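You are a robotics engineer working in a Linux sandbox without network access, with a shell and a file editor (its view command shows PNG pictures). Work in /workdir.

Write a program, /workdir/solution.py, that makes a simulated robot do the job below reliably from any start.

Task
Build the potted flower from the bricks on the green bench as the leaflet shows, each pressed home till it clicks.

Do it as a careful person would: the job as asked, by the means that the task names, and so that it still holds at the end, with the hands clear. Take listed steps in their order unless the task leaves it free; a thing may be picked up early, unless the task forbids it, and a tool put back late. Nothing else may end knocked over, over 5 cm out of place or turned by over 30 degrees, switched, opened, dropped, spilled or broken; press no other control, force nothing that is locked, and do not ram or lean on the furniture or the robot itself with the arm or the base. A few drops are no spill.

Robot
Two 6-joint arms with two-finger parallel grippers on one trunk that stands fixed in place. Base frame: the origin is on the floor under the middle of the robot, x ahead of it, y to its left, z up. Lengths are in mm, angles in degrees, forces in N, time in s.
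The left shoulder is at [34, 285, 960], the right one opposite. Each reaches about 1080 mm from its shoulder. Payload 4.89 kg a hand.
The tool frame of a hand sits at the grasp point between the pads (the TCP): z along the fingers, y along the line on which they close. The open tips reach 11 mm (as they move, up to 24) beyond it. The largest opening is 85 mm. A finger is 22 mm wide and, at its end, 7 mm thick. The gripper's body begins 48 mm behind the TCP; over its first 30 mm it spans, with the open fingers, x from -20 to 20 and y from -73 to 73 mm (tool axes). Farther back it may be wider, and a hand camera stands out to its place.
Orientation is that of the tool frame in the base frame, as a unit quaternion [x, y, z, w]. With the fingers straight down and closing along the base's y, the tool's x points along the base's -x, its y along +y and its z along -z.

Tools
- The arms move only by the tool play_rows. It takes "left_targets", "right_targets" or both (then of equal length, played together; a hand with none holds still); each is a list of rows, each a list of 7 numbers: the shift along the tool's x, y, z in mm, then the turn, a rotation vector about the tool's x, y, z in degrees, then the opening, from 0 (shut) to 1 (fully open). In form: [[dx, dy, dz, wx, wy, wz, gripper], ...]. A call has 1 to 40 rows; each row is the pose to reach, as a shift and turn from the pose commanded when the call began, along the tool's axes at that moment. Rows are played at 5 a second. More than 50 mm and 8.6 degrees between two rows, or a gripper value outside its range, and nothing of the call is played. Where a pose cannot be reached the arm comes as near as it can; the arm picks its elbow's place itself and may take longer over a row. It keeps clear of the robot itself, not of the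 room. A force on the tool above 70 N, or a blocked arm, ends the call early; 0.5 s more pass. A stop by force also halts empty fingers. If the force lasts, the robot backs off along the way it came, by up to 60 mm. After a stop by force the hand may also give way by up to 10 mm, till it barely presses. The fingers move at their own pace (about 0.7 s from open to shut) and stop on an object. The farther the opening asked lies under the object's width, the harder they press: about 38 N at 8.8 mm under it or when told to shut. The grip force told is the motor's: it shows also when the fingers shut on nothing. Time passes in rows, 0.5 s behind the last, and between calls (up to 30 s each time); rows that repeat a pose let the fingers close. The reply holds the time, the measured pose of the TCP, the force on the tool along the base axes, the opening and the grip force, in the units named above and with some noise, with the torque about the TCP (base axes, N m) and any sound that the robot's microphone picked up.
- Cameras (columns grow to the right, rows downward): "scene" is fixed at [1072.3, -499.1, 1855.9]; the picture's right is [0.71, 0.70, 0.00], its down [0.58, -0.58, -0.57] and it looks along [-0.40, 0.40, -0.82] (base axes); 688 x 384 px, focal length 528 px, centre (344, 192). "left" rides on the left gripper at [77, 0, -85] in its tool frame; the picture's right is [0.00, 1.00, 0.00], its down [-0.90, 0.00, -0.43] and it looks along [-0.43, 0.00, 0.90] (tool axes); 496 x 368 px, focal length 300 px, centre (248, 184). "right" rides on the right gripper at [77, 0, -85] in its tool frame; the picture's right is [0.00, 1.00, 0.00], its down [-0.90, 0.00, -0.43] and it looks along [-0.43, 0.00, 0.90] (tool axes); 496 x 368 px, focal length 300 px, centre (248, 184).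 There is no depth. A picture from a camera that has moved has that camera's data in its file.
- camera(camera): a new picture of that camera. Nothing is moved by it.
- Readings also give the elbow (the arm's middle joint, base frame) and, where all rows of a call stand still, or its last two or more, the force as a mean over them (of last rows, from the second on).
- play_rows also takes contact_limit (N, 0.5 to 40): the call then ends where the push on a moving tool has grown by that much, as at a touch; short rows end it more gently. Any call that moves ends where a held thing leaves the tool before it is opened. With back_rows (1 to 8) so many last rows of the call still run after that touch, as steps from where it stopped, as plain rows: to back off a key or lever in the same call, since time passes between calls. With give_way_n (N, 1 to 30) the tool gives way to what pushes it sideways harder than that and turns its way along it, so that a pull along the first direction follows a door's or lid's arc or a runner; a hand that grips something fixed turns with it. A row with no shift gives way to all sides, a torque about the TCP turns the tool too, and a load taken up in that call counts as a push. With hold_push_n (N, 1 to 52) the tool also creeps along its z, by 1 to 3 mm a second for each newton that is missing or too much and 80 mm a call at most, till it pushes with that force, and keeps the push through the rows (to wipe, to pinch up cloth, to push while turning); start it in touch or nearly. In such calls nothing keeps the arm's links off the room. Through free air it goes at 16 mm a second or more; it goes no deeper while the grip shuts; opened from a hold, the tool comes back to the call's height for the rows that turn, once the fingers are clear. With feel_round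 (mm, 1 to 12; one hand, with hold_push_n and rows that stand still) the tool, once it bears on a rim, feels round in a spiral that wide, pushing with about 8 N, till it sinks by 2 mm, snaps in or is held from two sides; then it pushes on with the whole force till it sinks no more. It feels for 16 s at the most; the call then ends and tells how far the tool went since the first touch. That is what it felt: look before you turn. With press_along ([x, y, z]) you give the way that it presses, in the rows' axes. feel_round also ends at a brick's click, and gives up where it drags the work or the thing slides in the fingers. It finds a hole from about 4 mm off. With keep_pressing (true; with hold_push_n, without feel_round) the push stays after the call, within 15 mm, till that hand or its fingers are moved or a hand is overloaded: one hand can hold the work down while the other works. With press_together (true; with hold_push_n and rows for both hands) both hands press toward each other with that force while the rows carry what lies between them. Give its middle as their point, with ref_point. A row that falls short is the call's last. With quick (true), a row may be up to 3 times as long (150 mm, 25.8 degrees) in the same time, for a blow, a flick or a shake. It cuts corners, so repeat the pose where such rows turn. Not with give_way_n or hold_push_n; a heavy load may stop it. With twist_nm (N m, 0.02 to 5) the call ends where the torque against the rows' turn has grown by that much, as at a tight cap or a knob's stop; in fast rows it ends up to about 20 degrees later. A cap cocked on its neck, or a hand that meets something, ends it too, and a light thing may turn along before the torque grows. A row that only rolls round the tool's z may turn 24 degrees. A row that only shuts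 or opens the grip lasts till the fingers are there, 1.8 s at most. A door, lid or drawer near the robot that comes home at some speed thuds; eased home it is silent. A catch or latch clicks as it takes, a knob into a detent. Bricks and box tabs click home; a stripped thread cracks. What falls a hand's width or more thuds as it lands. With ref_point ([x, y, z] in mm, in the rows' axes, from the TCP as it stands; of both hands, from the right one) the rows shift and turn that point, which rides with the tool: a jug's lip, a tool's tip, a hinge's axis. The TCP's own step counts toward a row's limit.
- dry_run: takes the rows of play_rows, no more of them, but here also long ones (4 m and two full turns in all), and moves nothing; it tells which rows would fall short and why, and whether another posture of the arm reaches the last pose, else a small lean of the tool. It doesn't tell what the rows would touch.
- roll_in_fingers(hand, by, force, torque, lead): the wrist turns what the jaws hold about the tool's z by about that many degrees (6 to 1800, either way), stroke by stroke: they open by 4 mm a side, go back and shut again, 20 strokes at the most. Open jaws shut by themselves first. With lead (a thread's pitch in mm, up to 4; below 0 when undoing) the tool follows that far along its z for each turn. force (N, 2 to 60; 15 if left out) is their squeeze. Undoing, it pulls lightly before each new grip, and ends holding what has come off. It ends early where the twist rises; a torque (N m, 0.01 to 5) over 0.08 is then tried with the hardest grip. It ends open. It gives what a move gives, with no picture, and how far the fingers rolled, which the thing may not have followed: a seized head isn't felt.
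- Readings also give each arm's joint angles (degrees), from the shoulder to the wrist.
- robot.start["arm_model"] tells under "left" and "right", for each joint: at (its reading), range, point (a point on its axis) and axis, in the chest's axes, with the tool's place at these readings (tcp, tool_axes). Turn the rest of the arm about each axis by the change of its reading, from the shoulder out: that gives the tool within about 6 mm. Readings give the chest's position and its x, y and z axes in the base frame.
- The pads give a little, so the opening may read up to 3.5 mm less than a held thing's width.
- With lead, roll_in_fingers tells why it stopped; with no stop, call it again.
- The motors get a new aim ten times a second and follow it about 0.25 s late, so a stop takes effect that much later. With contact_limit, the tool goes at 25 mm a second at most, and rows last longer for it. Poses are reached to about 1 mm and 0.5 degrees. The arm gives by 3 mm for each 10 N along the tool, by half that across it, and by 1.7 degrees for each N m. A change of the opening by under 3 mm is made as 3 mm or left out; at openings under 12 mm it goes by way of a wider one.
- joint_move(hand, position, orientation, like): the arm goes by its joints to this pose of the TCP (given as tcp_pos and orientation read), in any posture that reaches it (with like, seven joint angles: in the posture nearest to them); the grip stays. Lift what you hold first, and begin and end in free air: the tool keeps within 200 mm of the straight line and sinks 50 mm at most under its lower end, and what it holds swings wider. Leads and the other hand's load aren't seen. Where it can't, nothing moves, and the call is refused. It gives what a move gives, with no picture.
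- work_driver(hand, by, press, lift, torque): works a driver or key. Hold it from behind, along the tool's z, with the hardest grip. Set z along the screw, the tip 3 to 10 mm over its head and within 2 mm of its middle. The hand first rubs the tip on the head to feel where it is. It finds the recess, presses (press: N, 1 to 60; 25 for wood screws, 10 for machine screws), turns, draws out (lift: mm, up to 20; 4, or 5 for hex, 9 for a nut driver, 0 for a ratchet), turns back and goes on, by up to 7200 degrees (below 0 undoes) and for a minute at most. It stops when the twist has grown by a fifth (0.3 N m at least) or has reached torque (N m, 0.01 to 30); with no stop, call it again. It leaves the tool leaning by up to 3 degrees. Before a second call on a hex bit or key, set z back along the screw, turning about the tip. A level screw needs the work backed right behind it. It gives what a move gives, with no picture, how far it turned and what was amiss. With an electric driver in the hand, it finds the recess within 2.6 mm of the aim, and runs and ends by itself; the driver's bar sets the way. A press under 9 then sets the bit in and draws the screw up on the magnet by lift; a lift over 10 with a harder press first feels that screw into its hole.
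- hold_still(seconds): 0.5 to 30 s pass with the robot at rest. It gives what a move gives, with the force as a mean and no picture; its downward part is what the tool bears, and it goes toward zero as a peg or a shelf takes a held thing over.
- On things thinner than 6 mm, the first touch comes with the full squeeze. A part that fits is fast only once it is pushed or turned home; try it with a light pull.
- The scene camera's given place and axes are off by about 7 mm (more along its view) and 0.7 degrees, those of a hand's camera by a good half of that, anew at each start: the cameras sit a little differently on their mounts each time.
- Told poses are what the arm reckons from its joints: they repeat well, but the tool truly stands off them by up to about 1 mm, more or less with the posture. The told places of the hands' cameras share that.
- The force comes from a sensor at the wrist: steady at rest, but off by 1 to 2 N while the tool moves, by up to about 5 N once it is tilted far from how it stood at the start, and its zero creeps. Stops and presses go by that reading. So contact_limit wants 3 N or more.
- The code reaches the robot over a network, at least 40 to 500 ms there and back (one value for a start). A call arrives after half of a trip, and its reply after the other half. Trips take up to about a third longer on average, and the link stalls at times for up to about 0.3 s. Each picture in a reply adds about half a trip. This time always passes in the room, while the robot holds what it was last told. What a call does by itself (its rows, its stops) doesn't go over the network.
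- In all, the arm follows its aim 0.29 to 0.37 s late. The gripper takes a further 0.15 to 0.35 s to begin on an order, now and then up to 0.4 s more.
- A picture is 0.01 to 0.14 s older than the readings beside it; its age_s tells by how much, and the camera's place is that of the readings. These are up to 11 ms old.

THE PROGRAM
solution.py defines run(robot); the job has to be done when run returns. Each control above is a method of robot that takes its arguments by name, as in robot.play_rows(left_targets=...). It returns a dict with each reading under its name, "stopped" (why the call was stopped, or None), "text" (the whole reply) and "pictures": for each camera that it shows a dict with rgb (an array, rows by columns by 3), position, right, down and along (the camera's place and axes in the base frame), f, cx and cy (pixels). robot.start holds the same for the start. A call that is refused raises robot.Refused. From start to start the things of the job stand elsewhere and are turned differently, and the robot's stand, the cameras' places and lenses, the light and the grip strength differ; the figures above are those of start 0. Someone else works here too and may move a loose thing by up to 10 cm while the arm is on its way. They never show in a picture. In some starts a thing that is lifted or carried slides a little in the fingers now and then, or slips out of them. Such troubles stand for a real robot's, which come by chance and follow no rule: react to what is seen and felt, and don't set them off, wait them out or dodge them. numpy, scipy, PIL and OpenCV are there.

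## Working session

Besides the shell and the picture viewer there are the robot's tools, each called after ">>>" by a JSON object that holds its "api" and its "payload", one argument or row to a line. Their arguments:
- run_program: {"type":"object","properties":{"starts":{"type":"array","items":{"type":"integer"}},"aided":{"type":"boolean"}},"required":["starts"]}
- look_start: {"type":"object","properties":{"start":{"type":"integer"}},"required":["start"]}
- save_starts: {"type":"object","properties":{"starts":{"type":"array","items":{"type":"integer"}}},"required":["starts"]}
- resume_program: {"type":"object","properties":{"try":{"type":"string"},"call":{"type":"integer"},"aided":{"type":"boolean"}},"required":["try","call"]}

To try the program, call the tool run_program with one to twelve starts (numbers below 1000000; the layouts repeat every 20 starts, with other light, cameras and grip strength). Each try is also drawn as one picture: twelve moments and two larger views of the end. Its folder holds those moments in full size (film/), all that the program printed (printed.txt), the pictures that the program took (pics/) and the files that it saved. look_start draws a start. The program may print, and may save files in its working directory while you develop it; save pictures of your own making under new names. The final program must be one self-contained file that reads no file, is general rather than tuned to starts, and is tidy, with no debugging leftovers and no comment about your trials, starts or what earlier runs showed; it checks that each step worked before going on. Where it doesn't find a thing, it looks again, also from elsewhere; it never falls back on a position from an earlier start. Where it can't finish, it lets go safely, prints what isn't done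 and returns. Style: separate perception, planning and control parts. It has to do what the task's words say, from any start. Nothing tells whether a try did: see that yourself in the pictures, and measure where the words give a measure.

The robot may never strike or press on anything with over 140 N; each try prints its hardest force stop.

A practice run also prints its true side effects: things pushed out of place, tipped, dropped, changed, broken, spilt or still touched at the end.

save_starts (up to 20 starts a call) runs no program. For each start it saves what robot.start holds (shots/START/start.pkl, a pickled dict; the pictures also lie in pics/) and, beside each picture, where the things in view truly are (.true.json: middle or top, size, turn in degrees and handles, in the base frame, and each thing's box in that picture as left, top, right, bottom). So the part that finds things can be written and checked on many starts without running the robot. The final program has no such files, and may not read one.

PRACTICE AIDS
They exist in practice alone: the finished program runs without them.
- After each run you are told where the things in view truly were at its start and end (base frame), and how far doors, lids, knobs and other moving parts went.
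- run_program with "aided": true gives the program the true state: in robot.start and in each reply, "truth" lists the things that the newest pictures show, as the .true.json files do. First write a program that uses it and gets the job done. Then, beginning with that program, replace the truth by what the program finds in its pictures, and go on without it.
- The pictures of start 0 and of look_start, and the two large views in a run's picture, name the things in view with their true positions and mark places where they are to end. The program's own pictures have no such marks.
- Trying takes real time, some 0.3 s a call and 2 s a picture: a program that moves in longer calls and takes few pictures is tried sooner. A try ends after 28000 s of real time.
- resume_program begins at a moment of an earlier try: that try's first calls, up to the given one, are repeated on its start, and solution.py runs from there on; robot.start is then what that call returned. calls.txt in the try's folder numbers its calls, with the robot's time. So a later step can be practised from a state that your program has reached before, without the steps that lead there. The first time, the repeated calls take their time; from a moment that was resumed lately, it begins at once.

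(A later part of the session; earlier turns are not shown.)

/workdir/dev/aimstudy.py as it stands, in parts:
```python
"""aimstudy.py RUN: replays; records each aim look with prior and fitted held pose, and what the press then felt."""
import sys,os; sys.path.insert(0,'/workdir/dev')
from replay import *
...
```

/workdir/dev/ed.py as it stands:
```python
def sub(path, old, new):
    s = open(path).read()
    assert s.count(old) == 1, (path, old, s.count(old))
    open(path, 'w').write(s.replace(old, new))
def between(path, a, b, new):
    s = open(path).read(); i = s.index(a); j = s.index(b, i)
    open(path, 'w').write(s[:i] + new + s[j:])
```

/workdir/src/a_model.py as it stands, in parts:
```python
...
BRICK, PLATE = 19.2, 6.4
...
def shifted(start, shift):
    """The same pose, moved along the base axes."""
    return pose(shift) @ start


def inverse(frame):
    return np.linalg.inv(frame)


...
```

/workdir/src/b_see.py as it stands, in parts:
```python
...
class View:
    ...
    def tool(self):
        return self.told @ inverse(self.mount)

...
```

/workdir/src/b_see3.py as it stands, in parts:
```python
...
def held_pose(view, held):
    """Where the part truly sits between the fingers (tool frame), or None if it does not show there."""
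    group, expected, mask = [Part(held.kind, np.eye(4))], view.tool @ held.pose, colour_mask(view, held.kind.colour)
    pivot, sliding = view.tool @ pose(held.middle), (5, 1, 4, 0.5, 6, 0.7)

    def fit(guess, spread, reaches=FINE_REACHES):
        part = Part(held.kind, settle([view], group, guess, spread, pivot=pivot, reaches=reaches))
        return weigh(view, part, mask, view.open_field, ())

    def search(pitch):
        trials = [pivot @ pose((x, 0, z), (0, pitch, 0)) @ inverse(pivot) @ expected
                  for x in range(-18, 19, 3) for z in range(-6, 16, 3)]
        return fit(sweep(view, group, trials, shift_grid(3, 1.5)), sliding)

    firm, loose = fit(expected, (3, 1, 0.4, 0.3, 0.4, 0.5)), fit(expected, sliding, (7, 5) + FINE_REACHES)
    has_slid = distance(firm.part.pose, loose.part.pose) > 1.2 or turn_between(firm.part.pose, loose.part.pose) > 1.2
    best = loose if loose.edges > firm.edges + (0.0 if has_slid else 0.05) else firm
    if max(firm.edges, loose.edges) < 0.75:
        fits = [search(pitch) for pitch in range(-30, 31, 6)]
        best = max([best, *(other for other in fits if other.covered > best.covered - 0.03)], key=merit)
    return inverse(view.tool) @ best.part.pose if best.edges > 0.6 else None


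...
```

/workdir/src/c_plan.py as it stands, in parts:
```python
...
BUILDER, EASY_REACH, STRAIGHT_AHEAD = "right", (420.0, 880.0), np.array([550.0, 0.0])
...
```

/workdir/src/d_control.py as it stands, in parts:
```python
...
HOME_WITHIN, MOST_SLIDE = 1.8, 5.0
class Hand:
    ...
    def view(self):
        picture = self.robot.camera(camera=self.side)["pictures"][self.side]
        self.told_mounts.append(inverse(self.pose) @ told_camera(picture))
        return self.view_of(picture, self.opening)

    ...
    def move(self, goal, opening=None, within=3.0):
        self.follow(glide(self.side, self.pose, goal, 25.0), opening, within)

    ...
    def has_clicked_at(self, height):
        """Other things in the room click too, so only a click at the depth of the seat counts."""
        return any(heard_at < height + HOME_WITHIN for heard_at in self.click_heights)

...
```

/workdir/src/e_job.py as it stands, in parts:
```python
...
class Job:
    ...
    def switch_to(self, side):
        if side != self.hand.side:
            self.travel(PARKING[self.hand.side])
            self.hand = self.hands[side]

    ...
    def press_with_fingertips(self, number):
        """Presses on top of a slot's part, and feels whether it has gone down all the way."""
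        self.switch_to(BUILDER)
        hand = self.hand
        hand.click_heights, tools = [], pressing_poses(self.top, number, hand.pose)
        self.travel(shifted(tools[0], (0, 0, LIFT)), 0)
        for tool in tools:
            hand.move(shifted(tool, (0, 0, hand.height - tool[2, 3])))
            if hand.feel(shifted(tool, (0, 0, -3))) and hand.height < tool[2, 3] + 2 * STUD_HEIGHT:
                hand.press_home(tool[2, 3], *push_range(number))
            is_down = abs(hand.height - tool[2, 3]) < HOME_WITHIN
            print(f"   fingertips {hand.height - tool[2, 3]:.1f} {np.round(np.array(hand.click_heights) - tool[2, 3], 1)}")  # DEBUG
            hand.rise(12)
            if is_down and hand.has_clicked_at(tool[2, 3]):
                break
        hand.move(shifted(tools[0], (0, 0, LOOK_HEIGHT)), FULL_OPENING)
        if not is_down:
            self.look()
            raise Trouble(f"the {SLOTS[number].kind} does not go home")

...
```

```bash
cd /workdir; cat > /tmp/e1.py <<'EOF'
import sys; sys.path.insert(0,'/workdir/dev')
from ed import sub
sub('/workdir/src/e_job.py','''        """Presses on top of a slot's part, and feels whether it has gone down all the way."""
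        self.switch_to(BUILDER)
        hand = self.hand
''','''        """Presses on top of a slot's part till it clicks home or is felt to be down at every spot."""
        self.switch_to(BUILDER)
        hand, spots_down = self.hand, 0
''')
sub('/workdir/src/e_job.py','''        for tool in tools:
            hand.move(shifted(tool, (0, 0, hand.height - tool[2, 3])))''','''        for tool in tools * 3:
            hand.move(shifted(tool, (0, 0, hand.height - tool[2, 3])))''')
sub('/workdir/src/e_job.py','''            is_down = abs(hand.height - tool[2, 3]) < HOME_WITHIN
''','''            spots_down = spots_down + 1 if abs(hand.height - tool[2, 3]) < HOME_WITHIN else 0
''')
sub('/workdir/src/e_job.py','''            if is_down and hand.has_clicked_at(tool[2, 3]):
                break
''','''            is_home = spots_down >= (1 if hand.has_clicked_at(tool[2, 3]) else len(tools))
            if is_home:
                break
''')
sub('/workdir/src/e_job.py','''        if not is_down:
''','''        if not is_home:
''')
sub('/workdir/src/b_see3.py','''    """Where the part truly sits between the fingers (tool frame), or None if it does not show there."""
''','''    """Where the part truly sits between the fingers (tool frame), or None if it does not show there.

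    A thin plate shows little of its distance from the camera, so it is taken to have slid only on clear signs.
    """
''')
sub('/workdir/src/b_see3.py','''    return inverse(view.tool) @ best.part.pose if best.edges > 0.6 else None
''','''    if held.kind.height == PLATE and firm.edges > max(0.6, best.edges - 0.15):
        best = firm
    return inverse(view.tool) @ best.part.pose if best.edges > 0.6 else None
''')
EOF
python3 /tmp/e1.py; sed -i 's/for tool in tools \* 3:/for tool in tools * 2:/' src/e_job.py; grep -n -A24 "def press_with_fingertips" src/e_job.py; dev/make.sh dev/wrap.py
```

```text
379:    def press_with_fingertips(self, number):
380-        """Presses on top of a slot's part till it clicks home or is felt to be down at every spot."""
381-        self.switch_to(BUILDER)
382-        hand, spots_down = self.hand, 0
383-        hand.click_heights, tools = [], pressing_poses(self.top, number, hand.pose)
384-        self.travel(shifted(tools[0], (0, 0, LIFT)), 0)
385-        for tool in tools * 2:
386-            hand.move(shifted(tool, (0, 0, hand.height - tool[2, 3])))
387-            if hand.feel(shifted(tool, (0, 0, -3))) and hand.height < tool[2, 3] + 2 * STUD_HEIGHT:
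388-                hand.press_home(tool[2, 3], *push_range(number))
389-            spots_down = spots_down + 1 if abs(hand.height - tool[2, 3]) < HOME_WITHIN else 0
390-            print(f"   fingertips {hand.height - tool[2, 3]:.1f} {np.round(np.array(hand.click_heights) - tool[2, 3], 1)}")  # DEBUG
391-            hand.rise(12)
392-            is_home = spots_down >= (1 if hand.has_clicked_at(tool[2, 3]) else len(tools))
393-            if is_home:
394-                break
395-        hand.move(shifted(tools[0], (0, 0, LOOK_HEIGHT)), FULL_OPENING)
396-        if not is_home:
397-            self.look()
398-            raise Trouble(f"the {SLOTS[number].kind} does not go home")
399-
400-    def count_in(self, most_proud):
401-        """Counts the next slot as filled, unless views of the plant show it empty or its part standing too high."""
402-        top, number, slot, eyes, denials = self.top, self.top.built, SLOTS[self.top.built], [], 0
403-        top.built += 1
2570 solution.py
```

>>> {"api": "run_program", "payload": {
  "starts": [87513,83605,9320,6017,70005,95316,90119,92708,88817,70012,82303,31008]
}}

```text
start 87513: the program ran to its end; ended at 909 s after 427 calls; force stops 0; side effects: none; picture: runs/034_start87513/film.png
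truly, at the start (base frame, mm): blue base plate middle [775.0, -49.0, 745.0], turned 12.0 degrees; orange two-by-four brick middle [836.0, 85.0, 752.0], turned 157.0 degrees; orange two-by-four brick middle [625.0, -168.0, 752.0], turned 20.0 degrees; orange two-by-four brick middle [837.0, -164.0, 752.0], turned -12.0 degrees; orange two-by-four brick middle [433.0, 149.0, 752.0], turned 82.0 degrees; black two-by-four building plate middle [1030.0, -165.0, 745.0], turned -161.0 degrees; black two-by-four building plate middle [585.0, -88.0, 745.0], turned 83.0 degrees; green two-by-two brick middle [649.0, 93.0, 752.0], turned 4.0 degrees; green two-by-six building plate middle [556.0, 71.0, 745.0], turned -52.0 degrees; green two-by-two brick middle [713.0, -152.0, 752.0], turned -28.0 degrees; red two-by-four brick middle [975.0, 121.0, 752.0], turned 178.0 degrees; yellow two-by-two brick middle [518.0, -204.0, 752.0], turned 100.0 degrees; red two-by-two brick middle [482.0, -123.0, 752.0], turned -40.0 degrees; red two-by-two brick middle [657.0, -8.0, 752.0], turned -42.0 degrees; red two-by-four brick middle [940.0, 33.0, 752.0], turned -175.0 degrees; white two-by-two building tile middle [709.0, 99.0, 743.0], turned 127.0 degrees
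truly, at the end (base frame, mm): blue base plate middle [774.0, -46.0, 745.0], turned 14.0 degrees; orange two-by-four brick middle [758.0, -50.0, 777.0], turned -76.0 degrees; orange two-by-four brick middle [778.0, -62.0, 758.0], turned 14.0 degrees; orange two-by-four brick middle [770.0, -31.0, 758.0], turned 14.0 degrees; orange two-by-four brick middle [789.0, -43.0, 777.0], turned 104.0 degrees; black two-by-four building plate middle [778.0, -62.0, 790.0], turned -166.0 degrees; black two-by-four building plate middle [770.0, -31.0, 790.0], turned -166.0 degrees; green two-by-two brick middle [774.0, -46.0, 803.0], turned 14.0 degrees; green two-by-six building plate middle [774.0, -46.0, 816.0], turned -166.0 degrees; green two-by-two brick middle [774.0, -46.0, 829.0], turned -76.0 degrees; red two-by-four brick middle [775.0, -46.0, 886.0], turned 14.0 degrees; yellow two-by-two brick middle [774.0, -46.0, 867.0], turned 104.0 degrees; red two-by-two brick middle [806.0, -38.0, 867.0], turned -76.0 degrees; red two-by-two brick middle [743.0, -54.0, 867.0], turned -76.0 degrees; red two-by-four brick middle [774.0, -46.0, 848.0], turned -166.0 degrees; white two-by-two building tile middle [775.0, -46.0, 897.0], turned 104.0 degrees
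425 The potted flower is built.
1 notes, 427 calls, 69 pics, cpu 59s, real 1498s, rss 211MB

start 83605: the program ran to its end; ended at 969 s after 447 calls; force stops 0; side effects: none; picture: runs/034_start83605/film.png
truly, at the start (base frame, mm): blue base plate middle [643.0, -93.0, 745.0], turned 73.0 degrees; orange two-by-four brick middle [641.0, 204.0, 752.0], turned 7.0 degrees; orange two-by-four brick middle [572.0, 20.0, 752.0], turned 40.0 degrees; orange two-by-four brick middle [858.0, -97.0, 752.0], turned 86.0 degrees; orange two-by-four brick middle [527.0, 207.0, 752.0], turned 1.0 degrees; black two-by-four building plate middle [762.0, -99.0, 745.0], turned -110.0 degrees; black two-by-four building plate middle [412.0, 148.0, 745.0], turned 51.0 degrees; green two-by-two brick middle [794.0, 111.0, 752.0], turned 21.0 degrees; green two-by-six building plate middle [616.0, 133.0, 745.0], turned -14.0 degrees; green two-by-two brick middle [951.0, -99.0, 752.0], turned 110.0 degrees; red two-by-four brick middle [855.0, -14.0, 752.0], turned 177.0 degrees; yellow two-by-two brick middle [483.0, 55.0, 752.0], turned -82.0 degrees; red two-by-two brick middle [408.0, 15.0, 752.0], turned 121.0 degrees; red two-by-two brick middle [723.0, 68.0, 752.0], turned -21.0 degrees; red two-by-four brick middle [918.0, 126.0, 752.0], turned 102.0 degrees; white two-by-two building tile middle [1003.0, 63.0, 743.0], turned 138.0 degrees
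truly, at the end (base frame, mm): blue base plate middle [644.0, -93.0, 745.0], turned 74.0 degrees; orange two-by-four brick middle [639.0, -108.0, 777.0], turned -16.0 degrees; orange two-by-four brick middle [659.0, -97.0, 758.0], turned 74.0 degrees; orange two-by-four brick middle [648.0, -78.0, 777.0], turned -16.0 degrees; black two-by-four building plate middle [659.0, -97.0, 790.0], turned -106.0 degrees; black two-by-four building plate middle [628.0, -89.0, 790.0], turned -106.0 degrees; green two-by-two brick middle [644.0, -93.0, 803.0], turned -16.0 degrees; green two-by-six building plate middle [644.0, -93.0, 816.0], turned 74.0 degrees; green two-by-two brick middle [644.0, -93.0, 829.0], turned 74.0 degrees; red two-by-four brick middle [644.0, -93.0, 848.0], turned -106.0 degrees; yellow two-by-two brick middle [644.0, -93.0, 867.0], turned -106.0 degrees; red two-by-two brick middle [635.0, -124.0, 867.0], turned 164.0 degrees; red two-by-two brick middle [653.0, -62.0, 867.0], turned -16.0 degrees; red two-by-four brick middle [644.0, -93.0, 886.0], turned 74.0 degrees; white two-by-two building tile middle [644.0, -93.0, 897.0], turned 164.0 degrees
52 Trouble: the fingers did not close on the green 2x2 brick.
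446 The potted flower is built.
2 notes, 447 calls, 80 pics, cpu 83s, real 1584s, rss 215MB

start 9320: the program ran to its end; ended at 1005 s after 523 calls; force stops 0; side effects: none; picture: runs/034_start9320/film.png
truly, at the start (base frame, mm): blue base plate middle [598.0, -29.0, 745.0], turned 171.0 degrees; orange two-by-four brick middle [569.0, 161.0, 752.0], turned -108.0 degrees; orange two-by-four brick middle [248.0, 155.0, 752.0], turned -85.0 degrees; orange two-by-four brick middle [636.0, 95.0, 752.0], turned 97.0 degrees; orange two-by-four brick middle [468.0, -115.0, 752.0], turned 131.0 degrees; black two-by-four building plate middle [650.0, -147.0, 745.0], turned 79.0 degrees; black two-by-four building plate middle [371.0, -128.0, 745.0], turned -107.0 degrees; green two-by-two brick middle [358.0, -36.0, 752.0], turned 169.0 degrees; green two-by-six building plate middle [320.0, 111.0, 745.0], turned 61.0 degrees; green two-by-two brick middle [485.0, 57.0, 752.0], turned -179.0 degrees; red two-by-four brick middle [739.0, -33.0, 752.0], turned -75.0 degrees; yellow two-by-two brick middle [464.0, 0.0, 752.0], turned -8.0 degrees; red two-by-two brick middle [404.0, 107.0, 752.0], turned 178.0 degrees; red two-by-two brick middle [773.0, 81.0, 752.0], turned -105.0 degrees; red two-by-four brick middle [707.0, 124.0, 752.0], turned 77.0 degrees; white two-by-two building tile middle [783.0, -138.0, 743.0], turned -135.0 degrees
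truly, at the end (base frame, mm): blue base plate middle [598.0, -29.0, 745.0], turned 171.0 degrees; orange two-by-four brick middle [596.0, -45.0, 758.0], turned 171.0 degrees; orange two-by-four brick middle [614.0, -32.0, 777.0], turned 81.0 degrees; orange two-by-four brick middle [601.0, -13.0, 758.0], turned 171.0 degrees; black two-by-four building plate middle [596.0, -45.0, 790.0], turned 171.0 degrees; green two-by-two brick middle [599.0, -29.0, 829.0], turned 170.0 degrees; green two-by-six building plate middle [599.0, -29.0, 816.0], turned -10.0 degrees; green two-by-two brick middle [598.0, -29.0, 803.0], turned 171.0 degrees; red two-by-four brick middle [599.0, -29.0, 886.0], turned 170.0 degrees; yellow two-by-two brick middle [599.0, -29.0, 867.0], turned -9.0 degrees; red two-by-two brick middle [568.0, -24.0, 867.0], turned 80.0 degrees; red two-by-two brick middle [631.0, -34.0, 867.0], turned 171.0 degrees; red two-by-four brick middle [599.0, -29.0, 848.0], turned -10.0 degrees; white two-by-two building tile middle [599.0, -29.0, 897.0], turned 170.0 degrees
408 Trouble: the right arm was stopped in row 7 (right hand): the held thing left the tool.
409 The red 2x2 brick has slipped out of the fingers.
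505 A joint may have sprung, so the flower gets a last press from the top.
521 The potted flower is built.
7 notes, 523 calls, 83 pics, cpu 76s, real 1718s, rss 215MB

start 6017: the program ran to its end; ended at 826 s after 465 calls; force stops 0; side effects: none; picture: runs/034_start6017/film.png
truly, at the start (base frame, mm): blue base plate middle [629.0, -96.0, 745.0], turned 175.0 degrees; orange two-by-four brick middle [769.0, -136.0, 752.0], turned -33.0 degrees; orange two-by-four brick middle [523.0, -52.0, 752.0], turned 94.0 degrees; orange two-by-four brick middle [634.0, -208.0, 752.0], turned 167.0 degrees; orange two-by-four brick middle [367.0, -196.0, 752.0], turned -141.0 degrees; black two-by-four building plate middle [664.0, 26.0, 745.0], turned 107.0 degrees; black two-by-four building plate middle [476.0, -152.0, 745.0], turned -114.0 degrees; green two-by-two brick middle [339.0, 54.0, 752.0], turned 98.0 degrees; green two-by-six building plate middle [373.0, -32.0, 745.0], turned -41.0 degrees; green two-by-two brick middle [803.0, -204.0, 752.0], turned 104.0 degrees; red two-by-four brick middle [845.0, -34.0, 752.0], turned 168.0 degrees; yellow two-by-two brick middle [593.0, 120.0, 752.0], turned 5.0 degrees; red two-by-two brick middle [450.0, 112.0, 752.0], turned -87.0 degrees; red two-by-two brick middle [936.0, -127.0, 752.0], turned -53.0 degrees; red two-by-four brick middle [743.0, -52.0, 752.0], turned 103.0 degrees; white two-by-two building tile middle [522.0, 68.0, 743.0], turned -41.0 degrees
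truly, at the end (base frame, mm): blue base plate middle [629.0, -98.0, 745.0], turned 174.0 degrees; orange two-by-four brick middle [645.0, -99.0, 777.0], turned -96.0 degrees; orange two-by-four brick middle [631.0, -82.0, 758.0], turned 174.0 degrees; orange two-by-four brick middle [613.0, -96.0, 777.0], turned -96.0 degrees; orange two-by-four brick middle [628.0, -114.0, 758.0], turned 174.0 degrees; black two-by-four building plate middle [628.0, -114.0, 790.0], turned 174.0 degrees; green two-by-two brick middle [629.0, -98.0, 829.0], turned 84.0 degrees; green two-by-six building plate middle [629.0, -98.0, 816.0], turned 174.0 degrees; green two-by-two brick middle [629.0, -98.0, 803.0], turned 84.0 degrees; red two-by-four brick middle [630.0, -98.0, 848.0], turned 174.0 degrees; yellow two-by-two brick middle [630.0, -98.0, 867.0], turned -6.0 degrees; red two-by-two brick middle [662.0, -101.0, 867.0], turned 174.0 degrees; red two-by-two brick middle [598.0, -95.0, 867.0], turned -96.0 degrees; red two-by-four brick middle [630.0, -98.0, 886.0], turned -6.0 degrees; white two-by-two building tile middle [630.0, -98.0, 897.0], turned -96.0 degrees
464 The potted flower is built.
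1 notes, 465 calls, 79 pics, cpu 68s, real 1465s, rss 211MB

start 70005: the program ran to its end; ended at 904 s after 448 calls; force stops 0; side effects: none; picture: runs/034_start70005/film.png
truly, at the start (base frame, mm): blue base plate middle [643.0, -93.0, 745.0], turned 73.0 degrees; orange two-by-four brick middle [641.0, 203.0, 752.0], turned 7.0 degrees; orange two-by-four brick middle [572.0, 20.0, 752.0], turned 40.0 degrees; orange two-by-four brick middle [858.0, -97.0, 752.0], turned 86.0 degrees; orange two-by-four brick middle [527.0, 207.0, 752.0], turned 1.0 degrees; black two-by-four building plate middle [762.0, -99.0, 745.0], turned -110.0 degrees; black two-by-four building plate middle [412.0, 148.0, 745.0], turned 51.0 degrees; green two-by-two brick middle [794.0, 111.0, 752.0], turned 21.0 degrees; green two-by-six building plate middle [616.0, 133.0, 745.0], turned -14.0 degrees; green two-by-two brick middle [951.0, -99.0, 752.0], turned 110.0 degrees; red two-by-four brick middle [855.0, -14.0, 752.0], turned 177.0 degrees; yellow two-by-two brick middle [483.0, 55.0, 752.0], turned -82.0 degrees; red two-by-two brick middle [408.0, 15.0, 752.0], turned 121.0 degrees; red two-by-two brick middle [723.0, 68.0, 752.0], turned -21.0 degrees; red two-by-four brick middle [918.0, 125.0, 752.0], turned 102.0 degrees; white two-by-two building tile middle [1003.0, 63.0, 743.0], turned 138.0 degrees
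truly, at the end (base frame, mm): blue base plate middle [640.0, -97.0, 745.0], turned 72.0 degrees; orange two-by-four brick middle [635.0, -112.0, 777.0], turned -18.0 degrees; orange two-by-four brick middle [656.0, -102.0, 758.0], turned 72.0 degrees; orange two-by-four brick middle [625.0, -92.0, 758.0], turned 72.0 degrees; orange two-by-four brick middle [646.0, -82.0, 777.0], turned -18.0 degrees; black two-by-four building plate middle [656.0, -102.0, 790.0], turned -108.0 degrees; green two-by-two brick middle [641.0, -97.0, 829.0], turned -18.0 degrees; green two-by-six building plate middle [641.0, -97.0, 816.0], turned 72.0 degrees; green two-by-two brick middle [641.0, -97.0, 803.0], turned 162.0 degrees; red two-by-four brick middle [641.0, -97.0, 848.0], turned -108.0 degrees; yellow two-by-two brick middle [641.0, -97.0, 867.0], turned -108.0 degrees; red two-by-two brick middle [631.0, -128.0, 867.0], turned 162.0 degrees; red two-by-two brick middle [651.0, -67.0, 867.0], turned -18.0 degrees; red two-by-four brick middle [641.0, -97.0, 886.0], turned 72.0 degrees; white two-by-two building tile middle [641.0, -97.0, 897.0], turned -108.0 degrees
447 The potted flower is built.
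1 notes, 448 calls, 77 pics, cpu 72s, real 1496s, rss 214MB

start 95316: the program ran to its end; ended at 760 s after 200 calls; force stops 0; side effects: none; picture: runs/034_start95316/film.png
truly, at the start (base frame, mm): blue base plate middle [651.0, -64.0, 745.0], turned -65.0 degrees; orange two-by-four brick middle [619.0, 163.0, 752.0], turned 139.0 degrees; orange two-by-four brick middle [338.0, -46.0, 752.0], turned -154.0 degrees; orange two-by-four brick middle [938.0, -84.0, 752.0], turned -17.0 degrees; orange two-by-four brick middle [462.0, -24.0, 752.0], turned 57.0 degrees; black two-by-four building plate middle [536.0, 116.0, 745.0], turned 115.0 degrees; black two-by-four building plate middle [452.0, -122.0, 745.0], turned -129.0 degrees; green two-by-two brick middle [296.0, -125.0, 752.0], turned 67.0 degrees; green two-by-six building plate middle [323.0, 217.0, 745.0], turned 138.0 degrees; green two-by-two brick middle [613.0, 37.0, 752.0], turned -114.0 degrees; red two-by-four brick middle [815.0, -141.0, 752.0], turned 76.0 degrees; yellow two-by-two brick middle [404.0, 149.0, 752.0], turned -14.0 degrees; red two-by-two brick middle [349.0, 90.0, 752.0], turned -67.0 degrees; red two-by-two brick middle [753.0, -10.0, 752.0], turned 107.0 degrees; red two-by-four brick middle [772.0, 140.0, 752.0], turned 8.0 degrees; white two-by-two building tile middle [849.0, 110.0, 743.0], turned 1.0 degrees
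truly, at the end (base frame, mm): blue base plate middle [570.0, -121.0, 745.0], turned -69.0 degrees; orange two-by-four brick middle [619.0, 163.0, 752.0], turned 139.0 degrees; orange two-by-four brick middle [338.0, -46.0, 752.0], turned -154.0 degrees; orange two-by-four brick middle [938.0, -84.0, 752.0], turned -17.0 degrees; orange two-by-four brick middle [462.0, -24.0, 752.0], turned 57.0 degrees; black two-by-four building plate middle [536.0, 116.0, 745.0], turned 115.0 degrees; black two-by-four building plate middle [452.0, -122.0, 745.0], turned -129.0 degrees; green two-by-two brick middle [296.0, -125.0, 752.0], turned 67.0 degrees; green two-by-six building plate middle [690.0, -29.0, 745.0], turned 103.0 degrees; green two-by-two brick middle [613.0, 37.0, 752.0], turned -114.0 degrees; red two-by-four brick middle [825.0, -74.0, 752.0], turned 81.0 degrees; yellow two-by-two brick middle [404.0, 149.0, 752.0], turned -14.0 degrees; red two-by-two brick middle [349.0, 90.0, 752.0], turned -67.0 degrees; red two-by-two brick middle [753.0, -10.0, 752.0], turned 107.0 degrees; red two-by-four brick middle [772.0, 140.0, 752.0], turned 8.0 degrees; white two-by-two building tile middle [795.0, 61.0, 743.0], turned 0.0 degrees
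185 Trouble: no orange 2x4 brick can be taken.
191 Trouble: no orange 2x4 brick can be taken.
197 Trouble: no orange 2x4 brick can be taken.
199 Not finished: the orange 2x4 brick of step 2 could not be set in. Still to be set in: orange 2x4 brick (step 2
15 notes, 200 calls, 63 pics, cpu 388s, real 1298s, rss 214MB

start 90119: the program ran to its end; ended at 1270 s after 584 calls; force stops 0; side effects: none; picture: runs/034_start90119/film.png
truly, at the start (base frame, mm): blue base plate middle [704.0, 116.0, 745.0], turned 180.0 degrees; orange two-by-four brick middle [927.0, 319.0, 752.0], turned -163.0 degrees; orange two-by-four brick middle [356.0, -29.0, 752.0], turned -29.0 degrees; orange two-by-four brick middle [664.0, 228.0, 752.0], turned 13.0 degrees; orange two-by-four brick middle [392.0, 79.0, 752.0], turned -143.0 degrees; black two-by-four building plate middle [578.0, 198.0, 745.0], turned 25.0 degrees; black two-by-four building plate middle [666.0, -3.0, 745.0], turned 135.0 degrees; green two-by-two brick middle [558.0, 73.0, 752.0], turned 152.0 degrees; green two-by-six building plate middle [396.0, 188.0, 745.0], turned -99.0 degrees; green two-by-two brick middle [575.0, -34.0, 752.0], turned 57.0 degrees; red two-by-four brick middle [880.0, 48.0, 752.0], turned 27.0 degrees; yellow two-by-two brick middle [488.0, -19.0, 752.0], turned 28.0 degrees; red two-by-two brick middle [473.0, 91.0, 752.0], turned -177.0 degrees; red two-by-two brick middle [767.0, 31.0, 752.0], turned -75.0 degrees; red two-by-four brick middle [840.0, -48.0, 752.0], turned 108.0 degrees; white two-by-two building tile middle [833.0, 153.0, 743.0], turned -78.0 degrees
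truly, at the end (base frame, mm): blue base plate middle [704.0, 118.0, 745.0], turned 179.0 degrees; orange two-by-four brick middle [720.0, 118.0, 777.0], turned 89.0 degrees; orange two-by-four brick middle [705.0, 134.0, 758.0], turned -1.0 degrees; orange two-by-four brick middle [688.0, 118.0, 777.0], turned 89.0 degrees; orange two-by-four brick middle [704.0, 102.0, 758.0], turned 179.0 degrees; black two-by-four building plate middle [704.0, 102.0, 790.0], turned 179.0 degrees; green two-by-two brick middle [704.0, 118.0, 803.0], turned 179.0 degrees; green two-by-six building plate middle [704.0, 118.0, 816.0], turned 179.0 degrees; green two-by-two brick middle [704.0, 118.0, 829.0], turned 89.0 degrees; red two-by-four brick middle [705.0, 118.0, 848.0], turned -1.0 degrees; yellow two-by-two brick middle [705.0, 118.0, 867.0], turned -1.0 degrees; red two-by-two brick middle [673.0, 119.0, 867.0], turned 89.0 degrees; red two-by-two brick middle [737.0, 118.0, 867.0], turned 179.0 degrees; red two-by-four brick middle [705.0, 118.0, 886.0], turned 179.0 degrees; white two-by-two building tile middle [705.0, 119.0, 897.0], turned -91.0 degrees
90 Trouble: the fingers have lost their hold on the orange 2x4 brick.
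452 Trouble: the right arm was stopped in row 12 (right hand): the held thing left the tool.
453 The red 2x2 brick has slipped out of the fingers.
583 The potted flower is built.
4 notes, 584 calls, 90 pics, cpu 81s, real 1950s, rss 203MB

start 92708: the program ran to its end; ended at 1329 s after 692 calls; force stops 0; side effects: none; picture: runs/034_start92708/film.png
truly, at the start (base frame, mm): blue base plate middle [516.0, -150.0, 745.0], turned -100.0 degrees; orange two-by-four brick middle [578.0, -38.0, 752.0], turned 175.0 degrees; orange two-by-four brick middle [270.0, 95.0, 752.0], turned -143.0 degrees; orange two-by-four brick middle [733.0, -22.0, 752.0], turned 135.0 degrees; orange two-by-four brick middle [253.0, -162.0, 752.0], turned 129.0 degrees; black two-by-four building plate middle [630.0, -126.0, 745.0], turned -3.0 degrees; black two-by-four building plate middle [289.0, -45.0, 745.0], turned 5.0 degrees; green two-by-two brick middle [454.0, 54.0, 752.0], turned 179.0 degrees; green two-by-six building plate middle [344.0, 60.0, 745.0], turned -94.0 degrees; green two-by-two brick middle [333.0, -114.0, 752.0], turned 42.0 degrees; red two-by-four brick middle [768.0, -119.0, 752.0], turned -141.0 degrees; yellow two-by-two brick middle [409.0, -54.0, 752.0], turned 172.0 degrees; red two-by-two brick middle [547.0, 66.0, 752.0], turned 24.0 degrees; red two-by-two brick middle [848.0, 22.0, 752.0], turned -100.0 degrees; red two-by-four brick middle [933.0, -30.0, 752.0], turned -150.0 degrees; white two-by-two building tile middle [648.0, -70.0, 743.0], turned 10.0 degrees
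truly, at the end (base frame, mm): blue base plate middle [519.0, -154.0, 745.0], turned -101.0 degrees; orange two-by-four brick middle [504.0, -151.0, 777.0], turned -101.0 degrees; orange two-by-four brick middle [516.0, -170.0, 758.0], turned 169.0 degrees; orange two-by-four brick middle [522.0, -138.0, 758.0], turned 169.0 degrees; orange two-by-four brick middle [535.0, -157.0, 777.0], turned 79.0 degrees; black two-by-four building plate middle [522.0, -138.0, 790.0], turned -11.0 degrees; black two-by-four building plate middle [516.0, -170.0, 790.0], turned -11.0 degrees; green two-by-two brick middle [519.0, -154.0, 829.0], turned 169.0 degrees; green two-by-six building plate middle [519.0, -154.0, 816.0], turned 169.0 degrees; green two-by-two brick middle [519.0, -154.0, 803.0], turned -11.0 degrees; red two-by-four brick middle [520.0, -154.0, 886.0], turned 169.0 degrees; yellow two-by-two brick middle [520.0, -154.0, 867.0], turned 169.0 degrees; red two-by-two brick middle [488.0, -148.0, 867.0], turned -11.0 degrees; red two-by-two brick middle [551.0, -160.0, 867.0], turned -101.0 degrees; red two-by-four brick middle [520.0, -154.0, 848.0], turned 169.0 degrees; white two-by-two building tile middle [520.0, -154.0, 897.0], turned -11.0 degrees
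374 Trouble: the black 2x4 plate has slid in the fingers.
420 Trouble: the black 2x4 plate has slid in the fingers.
516 Trouble: the fingers did not close on the green 2x6 plate.
691 The potted flower is built.
8 notes, 692 calls, 148 pics, cpu 118s, real 2059s, rss 214MB

start 88817: the program ran to its end; ended at 1154 s after 494 calls; force stops 0; side effects: none; picture: runs/034_start88817/film.png
truly, at the start (base frame, mm): blue base plate middle [629.0, -96.0, 745.0], turned 175.0 degrees; orange two-by-four brick middle [769.0, -136.0, 752.0], turned -33.0 degrees; orange two-by-four brick middle [523.0, -52.0, 752.0], turned 94.0 degrees; orange two-by-four brick middle [634.0, -208.0, 752.0], turned 167.0 degrees; orange two-by-four brick middle [367.0, -196.0, 752.0], turned -141.0 degrees; black two-by-four building plate middle [664.0, 25.0, 745.0], turned 107.0 degrees; black two-by-four building plate middle [476.0, -152.0, 745.0], turned -114.0 degrees; green two-by-two brick middle [339.0, 54.0, 752.0], turned 98.0 degrees; green two-by-six building plate middle [373.0, -32.0, 745.0], turned -41.0 degrees; green two-by-two brick middle [802.0, -204.0, 752.0], turned 104.0 degrees; red two-by-four brick middle [845.0, -34.0, 752.0], turned 168.0 degrees; yellow two-by-two brick middle [593.0, 120.0, 752.0], turned 5.0 degrees; red two-by-two brick middle [450.0, 112.0, 752.0], turned -87.0 degrees; red two-by-two brick middle [936.0, -127.0, 752.0], turned -53.0 degrees; red two-by-four brick middle [743.0, -52.0, 752.0], turned 103.0 degrees; white two-by-two building tile middle [522.0, 68.0, 743.0], turned -41.0 degrees
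truly, at the end (base frame, mm): blue base plate middle [630.0, -95.0, 745.0], turned 175.0 degrees; orange two-by-four brick middle [646.0, -96.0, 777.0], turned -95.0 degrees; orange two-by-four brick middle [632.0, -79.0, 758.0], turned 175.0 degrees; orange two-by-four brick middle [614.0, -93.0, 777.0], turned -95.0 degrees; orange two-by-four brick middle [629.0, -111.0, 758.0], turned 175.0 degrees; black two-by-four building plate middle [629.0, -111.0, 790.0], turned 175.0 degrees; green two-by-two brick middle [630.0, -95.0, 829.0], turned 85.0 degrees; green two-by-six building plate middle [630.0, -95.0, 816.0], turned 175.0 degrees; green two-by-two brick middle [630.0, -95.0, 803.0], turned 85.0 degrees; red two-by-four brick middle [631.0, -95.0, 848.0], turned 175.0 degrees; yellow two-by-two brick middle [631.0, -95.0, 867.0], turned -5.0 degrees; red two-by-two brick middle [663.0, -97.0, 867.0], turned 175.0 degrees; red two-by-two brick middle [599.0, -92.0, 867.0], turned -95.0 degrees; red two-by-four brick middle [631.0, -95.0, 886.0], turned -5.0 degrees; white two-by-two building tile middle [631.0, -94.0, 897.0], turned -95.0 degrees
493 The potted flower is built.
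1 notes, 494 calls, 82 pics, cpu 71s, real 1959s, rss 211MB

start 70012: the program ran to its end; ended at 1104 s after 488 calls; force stops 0; side effects: none; picture: runs/034_start70012/film.png
truly, at the start (base frame, mm): blue base plate middle [500.0, 46.0, 745.0], turned -53.0 degrees; orange two-by-four brick middle [536.0, -98.0, 752.0], turned -160.0 degrees; orange two-by-four brick middle [348.0, 83.0, 752.0], turned -21.0 degrees; orange two-by-four brick middle [889.0, 171.0, 752.0], turned -100.0 degrees; orange two-by-four brick middle [319.0, 2.0, 752.0], turned -178.0 degrees; black two-by-four building plate middle [866.0, 62.0, 745.0], turned -57.0 degrees; black two-by-four building plate middle [574.0, 167.0, 745.0], turned 78.0 degrees; green two-by-two brick middle [394.0, -37.0, 752.0], turned -9.0 degrees; green two-by-six building plate middle [614.0, -69.0, 745.0], turned -95.0 degrees; green two-by-two brick middle [842.0, -156.0, 752.0], turned 75.0 degrees; red two-by-four brick middle [661.0, 64.0, 752.0], turned 36.0 degrees; yellow two-by-two brick middle [427.0, -127.0, 752.0], turned 34.0 degrees; red two-by-two brick middle [536.0, -155.0, 752.0], turned -178.0 degrees; red two-by-two brick middle [712.0, 155.0, 752.0], turned -85.0 degrees; red two-by-four brick middle [717.0, -122.0, 752.0], turned -154.0 degrees; white two-by-two building tile middle [799.0, 112.0, 743.0], turned 60.0 degrees
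truly, at the end (base frame, mm): blue base plate middle [500.0, 47.0, 745.0], turned -52.0 degrees; orange two-by-four brick middle [510.0, 34.0, 758.0], turned -142.0 degrees; orange two-by-four brick middle [513.0, 56.0, 777.0], turned -52.0 degrees; orange two-by-four brick middle [488.0, 37.0, 777.0], turned 128.0 degrees; black two-by-four building plate middle [510.0, 34.0, 790.0], turned 38.0 degrees; black two-by-four building plate middle [491.0, 59.0, 790.0], turned 38.0 degrees; green two-by-two brick middle [500.0, 47.0, 803.0], turned -52.0 degrees; green two-by-six building plate middle [500.0, 47.0, 816.0], turned -142.0 degrees; green two-by-two brick middle [501.0, 47.0, 829.0], turned 128.0 degrees; red two-by-four brick middle [501.0, 47.0, 886.0], turned 38.0 degrees; yellow two-by-two brick middle [501.0, 47.0, 867.0], turned 38.0 degrees; red two-by-two brick middle [475.0, 28.0, 867.0], turned -142.0 degrees; red two-by-two brick middle [526.0, 67.0, 867.0], turned -52.0 degrees; red two-by-four brick middle [501.0, 47.0, 848.0], turned -142.0 degrees; white two-by-two building tile middle [501.0, 47.0, 897.0], turned 38.0 degrees
486 The potted flower is built.
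1 notes, 488 calls, 91 pics, cpu 73s, real 1856s, rss 222MB

start 82303: the program ran to its end; ended at 924 s after 461 calls; force stops 0; side effects: none; picture: runs/034_start82303/film.png
truly, at the start (base frame, mm): blue base plate middle [472.0, -33.0, 745.0], turned -87.0 degrees; orange two-by-four brick middle [370.0, 157.0, 752.0], turned -15.0 degrees; orange two-by-four brick middle [440.0, -151.0, 752.0], turned -158.0 degrees; orange two-by-four brick middle [812.0, -124.0, 752.0], turned 142.0 degrees; orange two-by-four brick middle [328.0, -100.0, 752.0], turned -87.0 degrees; black two-by-four building plate middle [883.0, 68.0, 745.0], turned -154.0 degrees; black two-by-four building plate middle [684.0, -84.0, 745.0], turned -167.0 degrees; green two-by-two brick middle [235.0, -2.0, 752.0], turned -89.0 degrees; green two-by-six building plate middle [361.0, 27.0, 745.0], turned 62.0 degrees; green two-by-two brick middle [549.0, 88.0, 752.0], turned 29.0 degrees; red two-by-four brick middle [583.0, -106.0, 752.0], turned 72.0 degrees; yellow two-by-two brick middle [648.0, 108.0, 752.0], turned 17.0 degrees; red two-by-two brick middle [241.0, -92.0, 752.0], turned -53.0 degrees; red two-by-two brick middle [487.0, 108.0, 752.0], turned 138.0 degrees; red two-by-four brick middle [788.0, -33.0, 752.0], turned -88.0 degrees; white two-by-two building tile middle [625.0, -17.0, 743.0], turned 136.0 degrees
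truly, at the end (base frame, mm): blue base plate middle [463.0, 20.0, 745.0], turned -92.0 degrees; orange two-by-four brick middle [462.0, 4.0, 777.0], turned -2.0 degrees; orange two-by-four brick middle [479.0, 19.0, 758.0], turned -92.0 degrees; orange two-by-four brick middle [447.0, 20.0, 758.0], turned 88.0 degrees; orange two-by-four brick middle [463.0, 36.0, 777.0], turned -2.0 degrees; black two-by-four building plate middle [447.0, 20.0, 790.0], turned 88.0 degrees; black two-by-four building plate middle [479.0, 19.0, 790.0], turned 88.0 degrees; green two-by-two brick middle [463.0, 20.0, 829.0], turned -92.0 degrees; green two-by-six building plate middle [463.0, 20.0, 816.0], turned 88.0 degrees; green two-by-two brick middle [463.0, 20.0, 803.0], turned -2.0 degrees; red two-by-four brick middle [463.0, 20.0, 848.0], turned 88.0 degrees; yellow two-by-two brick middle [463.0, 20.0, 867.0], turned -2.0 degrees; red two-by-two brick middle [464.0, 51.0, 867.0], turned -2.0 degrees; red two-by-two brick middle [462.0, -12.0, 867.0], turned 178.0 degrees; red two-by-four brick middle [463.0, 19.0, 886.0], turned -92.0 degrees; white two-by-two building tile middle [463.0, 19.0, 897.0], turned 178.0 degrees
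460 The potted flower is built.
1 notes, 461 calls, 76 pics, cpu 71s, real 1653s, rss 215MB

start 31008: the program ran to its end; ended at 1136 s after 540 calls; force stops 0; side effects: none; picture: runs/034_start31008/film.png
truly, at the start (base frame, mm): blue base plate middle [516.0, -150.0, 745.0], turned -100.0 degrees; orange two-by-four brick middle [578.0, -38.0, 752.0], turned 175.0 degrees; orange two-by-four brick middle [270.0, 95.0, 752.0], turned -143.0 degrees; orange two-by-four brick middle [733.0, -22.0, 752.0], turned 135.0 degrees; orange two-by-four brick middle [253.0, -162.0, 752.0], turned 129.0 degrees; black two-by-four building plate middle [630.0, -126.0, 745.0], turned -3.0 degrees; black two-by-four building plate middle [289.0, -45.0, 745.0], turned 5.0 degrees; green two-by-two brick middle [454.0, 54.0, 752.0], turned 179.0 degrees; green two-by-six building plate middle [344.0, 60.0, 745.0], turned -94.0 degrees; green two-by-two brick middle [333.0, -114.0, 752.0], turned 42.0 degrees; red two-by-four brick middle [768.0, -119.0, 752.0], turned -141.0 degrees; yellow two-by-two brick middle [409.0, -54.0, 752.0], turned 172.0 degrees; red two-by-two brick middle [547.0, 66.0, 752.0], turned 24.0 degrees; red two-by-two brick middle [848.0, 22.0, 752.0], turned -100.0 degrees; red two-by-four brick middle [933.0, -30.0, 752.0], turned -150.0 degrees; white two-by-two building tile middle [648.0, -70.0, 743.0], turned 10.0 degrees
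truly, at the end (base frame, mm): blue base plate middle [519.0, -155.0, 745.0], turned -100.0 degrees; orange two-by-four brick middle [504.0, -152.0, 777.0], turned -100.0 degrees; orange two-by-four brick middle [517.0, -171.0, 758.0], turned 170.0 degrees; orange two-by-four brick middle [522.0, -139.0, 758.0], turned 170.0 degrees; orange two-by-four brick middle [535.0, -158.0, 777.0], turned 80.0 degrees; black two-by-four building plate middle [522.0, -139.0, 790.0], turned -10.0 degrees; black two-by-four building plate middle [517.0, -171.0, 790.0], turned -10.0 degrees; green two-by-two brick middle [520.0, -155.0, 829.0], turned 170.0 degrees; green two-by-six building plate middle [520.0, -155.0, 816.0], turned 170.0 degrees; green two-by-two brick middle [520.0, -155.0, 803.0], turned -10.0 degrees; red two-by-four brick middle [521.0, -155.0, 886.0], turned 170.0 degrees; yellow two-by-two brick middle [520.0, -155.0, 867.0], turned 170.0 degrees; red two-by-two brick middle [489.0, -150.0, 867.0], turned -10.0 degrees; red two-by-two brick middle [552.0, -161.0, 867.0], turned -100.0 degrees; red two-by-four brick middle [520.0, -155.0, 848.0], turned 170.0 degrees; white two-by-two building tile middle [521.0, -155.0, 897.0], turned -10.0 degrees
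108 Trouble: the red 2x2 brick is not as it was.
539 The potted flower is built.
2 notes, 540 calls, 104 pics, cpu 100s, real 1985s, rss 219MB
```

```bash
cd /workdir; cat runs/034_start95316/log.txt | cut -c1-170; python3 dev/log.py 034_start95316 55 120 | cut -c1-140
```

```text
25    bench [660. -90. 740.] [739.8]
28    bench [555. -15. 740.] [739.8 739.9]
36 Moving the white 2x2 tile to where it is easier to take.
36    1.0 right (15, 0, 0, 0) [849. 109. 743.] [-0. -0.  1.] [795.  55. 766.] [-90.  15.]
40    low grip 0.3 44.2
51 Moving the red 2x4 brick to where it is easier to take.
51    1.7 right (25, 0, 0, 0) [ 815. -141.  749.] [-0. -0.  1.] [826. -66. 768.] [81. 25.]
57    low grip 0.2 43.5
67 Moving the green 2x6 plate to where it is easier to take.
67    1.8 right (25, 0, 0, 0) [323. 217. 743.] [0. 0. 1.] [291.   9. 767.] [-46.  25.]
71    low grip 0.2 43.5
87 Trouble: no orange 2x4 brick can be taken.
97 Moving the green 2x6 plate to where it is easier to take.
97    0.0 right (0, 0, 0, 0) [285.  15. 743.] [ 0. -0.  1.] [690. -30. 764.] [-76.  -0.]
101    low grip 0.2 44.2
114 Trouble: no orange 2x4 brick can be taken.
122 Trouble: no orange 2x4 brick can be taken.
130 Trouble: no orange 2x4 brick can be taken.
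138 Trouble: no orange 2x4 brick can be taken.
147 Trouble: no orange 2x4 brick can be taken.
155 Trouble: no orange 2x4 brick can be taken.
161 Trouble: no orange 2x4 brick can be taken.
167 Trouble: no orange 2x4 brick can be taken.
173 Trouble: no orange 2x4 brick can be taken.
179 Trouble: no orange 2x4 brick can be taken.
185 Trouble: no orange 2x4 brick can be taken.
191 Trouble: no orange 2x4 brick can be taken.
197 Trouble: no orange 2x4 brick can be taken.
199 Not finished: the orange 2x4 brick of step 2 could not be set in. Still to be set in: orange 2x4 brick (step 2), orange 2x4 brick (step 2), orange 2x4 brick (step 3),
55 t208 play r n3 g44  p[ 817.4 -133.9  791.9] (76, 25) F[-1.3 -0.7  0.9] w43.5  
56 t212 play r n13 g44 {'contact_limit': 5.0} p[ 816.3 -133.5  764.7] (76, 25) F[-0.9 -0.7  2.9] w43.5  stopped in row 13 (right hand): the 
57 t213 play r n3 g44  p[ 816.6 -133.6  768. ] (76, 25) F[-0.6 -0.1  0.5] w43.5  
58 t215 play r n3 g44  p[ 816.6 -133.6  767.9] (76, 25) F[-0.8  0.1  0.9] w43.5  
59 t217 play r n3 g0  p[ 816.6 -133.6  768. ] (76, 25) F[-0.7 -0.2  1.2] w31.7  
60 t219 play r n5 g0  p[ 817.2 -133.8  797.7] (76, 25) F[-1.  -0.3  0.5] w31.7  
61 t221 play r n5 g0  p[825.8 -66.4 797.1] (81, 25) F[-1.1 -1.4  2.2] w31.7  
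62 camera right
63 t225 play r n15 g0 {'contact_limit': 5.0} p[826.2 -67.  767.8] (81, 25) F[-0.9 -0.2  1.3] w31.7  stopped in row 14 (right hand): the forc
64 t227 play r n3 g44  p[826.1 -67.  767.9] (81, 25) F[-1.1 -0.3  0.4] w43.5  
65 t229 play r n6 g44  p[826.9 -67.1 822.3] (81, 25) F[-1.1 -0.7  1.3] w43.5  
66 camera right
67 t265 play r n21 g44  p[328.7 209.9 821. ] (-42, 25) F[ 1.6 -1.7 -1.3] w43.5  
68 camera right
69 t268 play r n5 g44  p[329.6 210.8 789.9] (-42, 25) F[ 0.9 -0.9 -0.8] w43.5  
70 t271 play r n12 g44 {'contact_limit': 5.0} p[329.1 211.8 764.7] (-42, 25) F[ 1.  -2.1  0.8] w43.5  stopped in row 12 (right hand): the fo
71 t272 play r n3 g44  p[329.4 210.6 766.7] (-42, 25) F[ 1.4 -0.9 -1.2] w43.5  
72 t274 play r n3 g44  p[329.4 210.5 766.8] (-42, 25) F[ 1.7 -0.9 -1. ] w43.5  
73 t276 play r n3 g0  p[329.4 210.5 766.7] (-42, 25) F[ 1.5 -0.7 -1.1] w31.7  
74 t278 play r n5 g0  p[329.4 210.7 796.7] (-42, 25) F[ 1.5 -0.9 -2.1] w31.7  
75 t281 play r n11 g0  p[291.5   8.7 795.8] (-46, 25) F[ 1.  -0.6 -0.7] w31.7  
76 camera right
77 t286 play r n14 g0 {'contact_limit': 5.0} p[291.5   8.5 766.7] (-46, 25) F[ 1.6 -1.4  0.4] w31.7  stopped in row 13 (right hand): the for
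78 t288 play r n3 g44  p[291.4   8.4 766.7] (-46, 25) F[ 1.8 -1.3 -0.2] w43.5  
79 t290 play r n6 g44  p[291.2   8.2 821.8] (-46, 25) F[ 1.  -1.3 -1.4] w43.5  
80 camera right
81 t295 play r n16 g85  p[ 748.9   45.8 1021.5] (4, 0) F[-0.5 -0.5 -0.9] w85.1  
82 camera right
83 t300 play r n15 g85  p[320.7   5.9 850.4] (0, 0) F[ 1.5 -1.  -0.2] w85.1  
84 camera right
85 t333 play r n8 g85  p[485.9 -24.  851.1] (0, 0) F[-0.7  0.4 -0.5] w85.1  
86 camera right
87 t363 hold r n1 g0 {'seconds': 1.0} p[486.  -24.1 851.1] (0, 0) F[-0.7  0.3 -0.6] w85.1  
88 t365 play r n5 g85  p[486.  -24.  880.7] (0, 0) F[ 0.3 -0.8  0.2] w85.1  
89 t368 play r n9 g85  p[ 450.    44.4 1019.7] (-40, 0) F[ 0.3 -1.  -0.6] w85.1  
90 camera right
91 t372 play r n9 g85  p[298.3  -5.3 850.8] (-40, 0) F[ 0.  -0.9  0.4] w85.1  
92 camera right
93 t378 play r n19 g85  p[909.7 -97.5 849.9] (-80, 0) F[-0.7 -1.2  0.5] w85.1  
94 camera right
95 t393 play r n15 g85  p[465.9 -47.3 850.2] (-80, 0) F[ 0.9 -0.1  0.4] w85.1  
96 camera right
97 t408 play r n8 g44  p[285.2  14.6 819.3] (-45, 0) F[ 0.6 -0.9  0.8] w44.2  
98 camera right
99 t411 play r n5 g44  p[285.   15.1 788.4] (-45, 0) F[ 0.5 -0.3  0.3] w44.2  
100 t414 play r n12 g44 {'contact_limit': 5.0} p[285.1  15.1 762. ] (-45, 0) F[ 0.3 -0.4  1.8] w44.2  stopped in row 12 (right hand): the fo
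101 t415 play r n3 g44  p[286.5  15.4 763.8] (-45, 0) F[-0.3 -1.1  0.7] w44.2  
102 t417 play r n3 g44  p[285.   15.2 764.7] (-45, 0) F[ 0.4 -1.   0. ] w44.2  
103 t419 play r n3 g44  p[285.   15.1 763.9] (-45, 0) F[ 0.3 -0.8  0.3] w44.2  
104 t421 play r n3 g0  p[285.   15.2 764.1] (-45, 0) F[0.3 0.  0.4] w31.7  
105 t423 play r n5 g0  p[284.6  15.1 794. ] (-45, 0) F[ 0.3 -0.9  0.2] w31.7  
106 t427 play r n16 g0  p[690.5 -30.  794.6] (-76, 0) F[-0.3 -1.2  1.6] w31.7  
107 camera right
108 t431 play r n15 g0 {'contact_limit': 5.0} p[689.9 -29.7 764.1] (-77, 0) F[0.4 0.  2.6] w31.7  stopped in row 14 (right hand): the force 
109 t433 play r n3 g44  p[689.9 -29.7 764.2] (-77, 0) F[ 0.4 -0.1  1.1] w43.5  
110 t435 play r n6 g44  p[689.6 -29.6 818.8] (-77, 0) F[ 0.  -0.1 -0.3] w43.5  
111 camera right
112 t445 play r n8 g85  p[623.4 138.1 850.9] (-80, 0) F[ 0.6 -0.3  0.4] w85.1  
113 camera right
114 t461 hold r n1 g0 {'seconds': 1.0} p[623.4 138.  851. ] (-80, 0) F[ 0.4 -0.3  0.5] w85.1  
115 t463 play r n5 g85  p[623.  137.8 880.5] (-80, 0) F[ 0.4 -0.9 -0.3] w85.1  
116 t466 play r n10 g85  p[ 450.5   45.6 1019.9] (-40, 0) F[ 1.2 -0.6 -0.2] w85.1  
117 camera right
118 t471 play r n16 g85  p[913.4 -97.  850.2] (-80, 0) F[ 0.1 -0.2  0.6] w85.1  
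119 camera right
```

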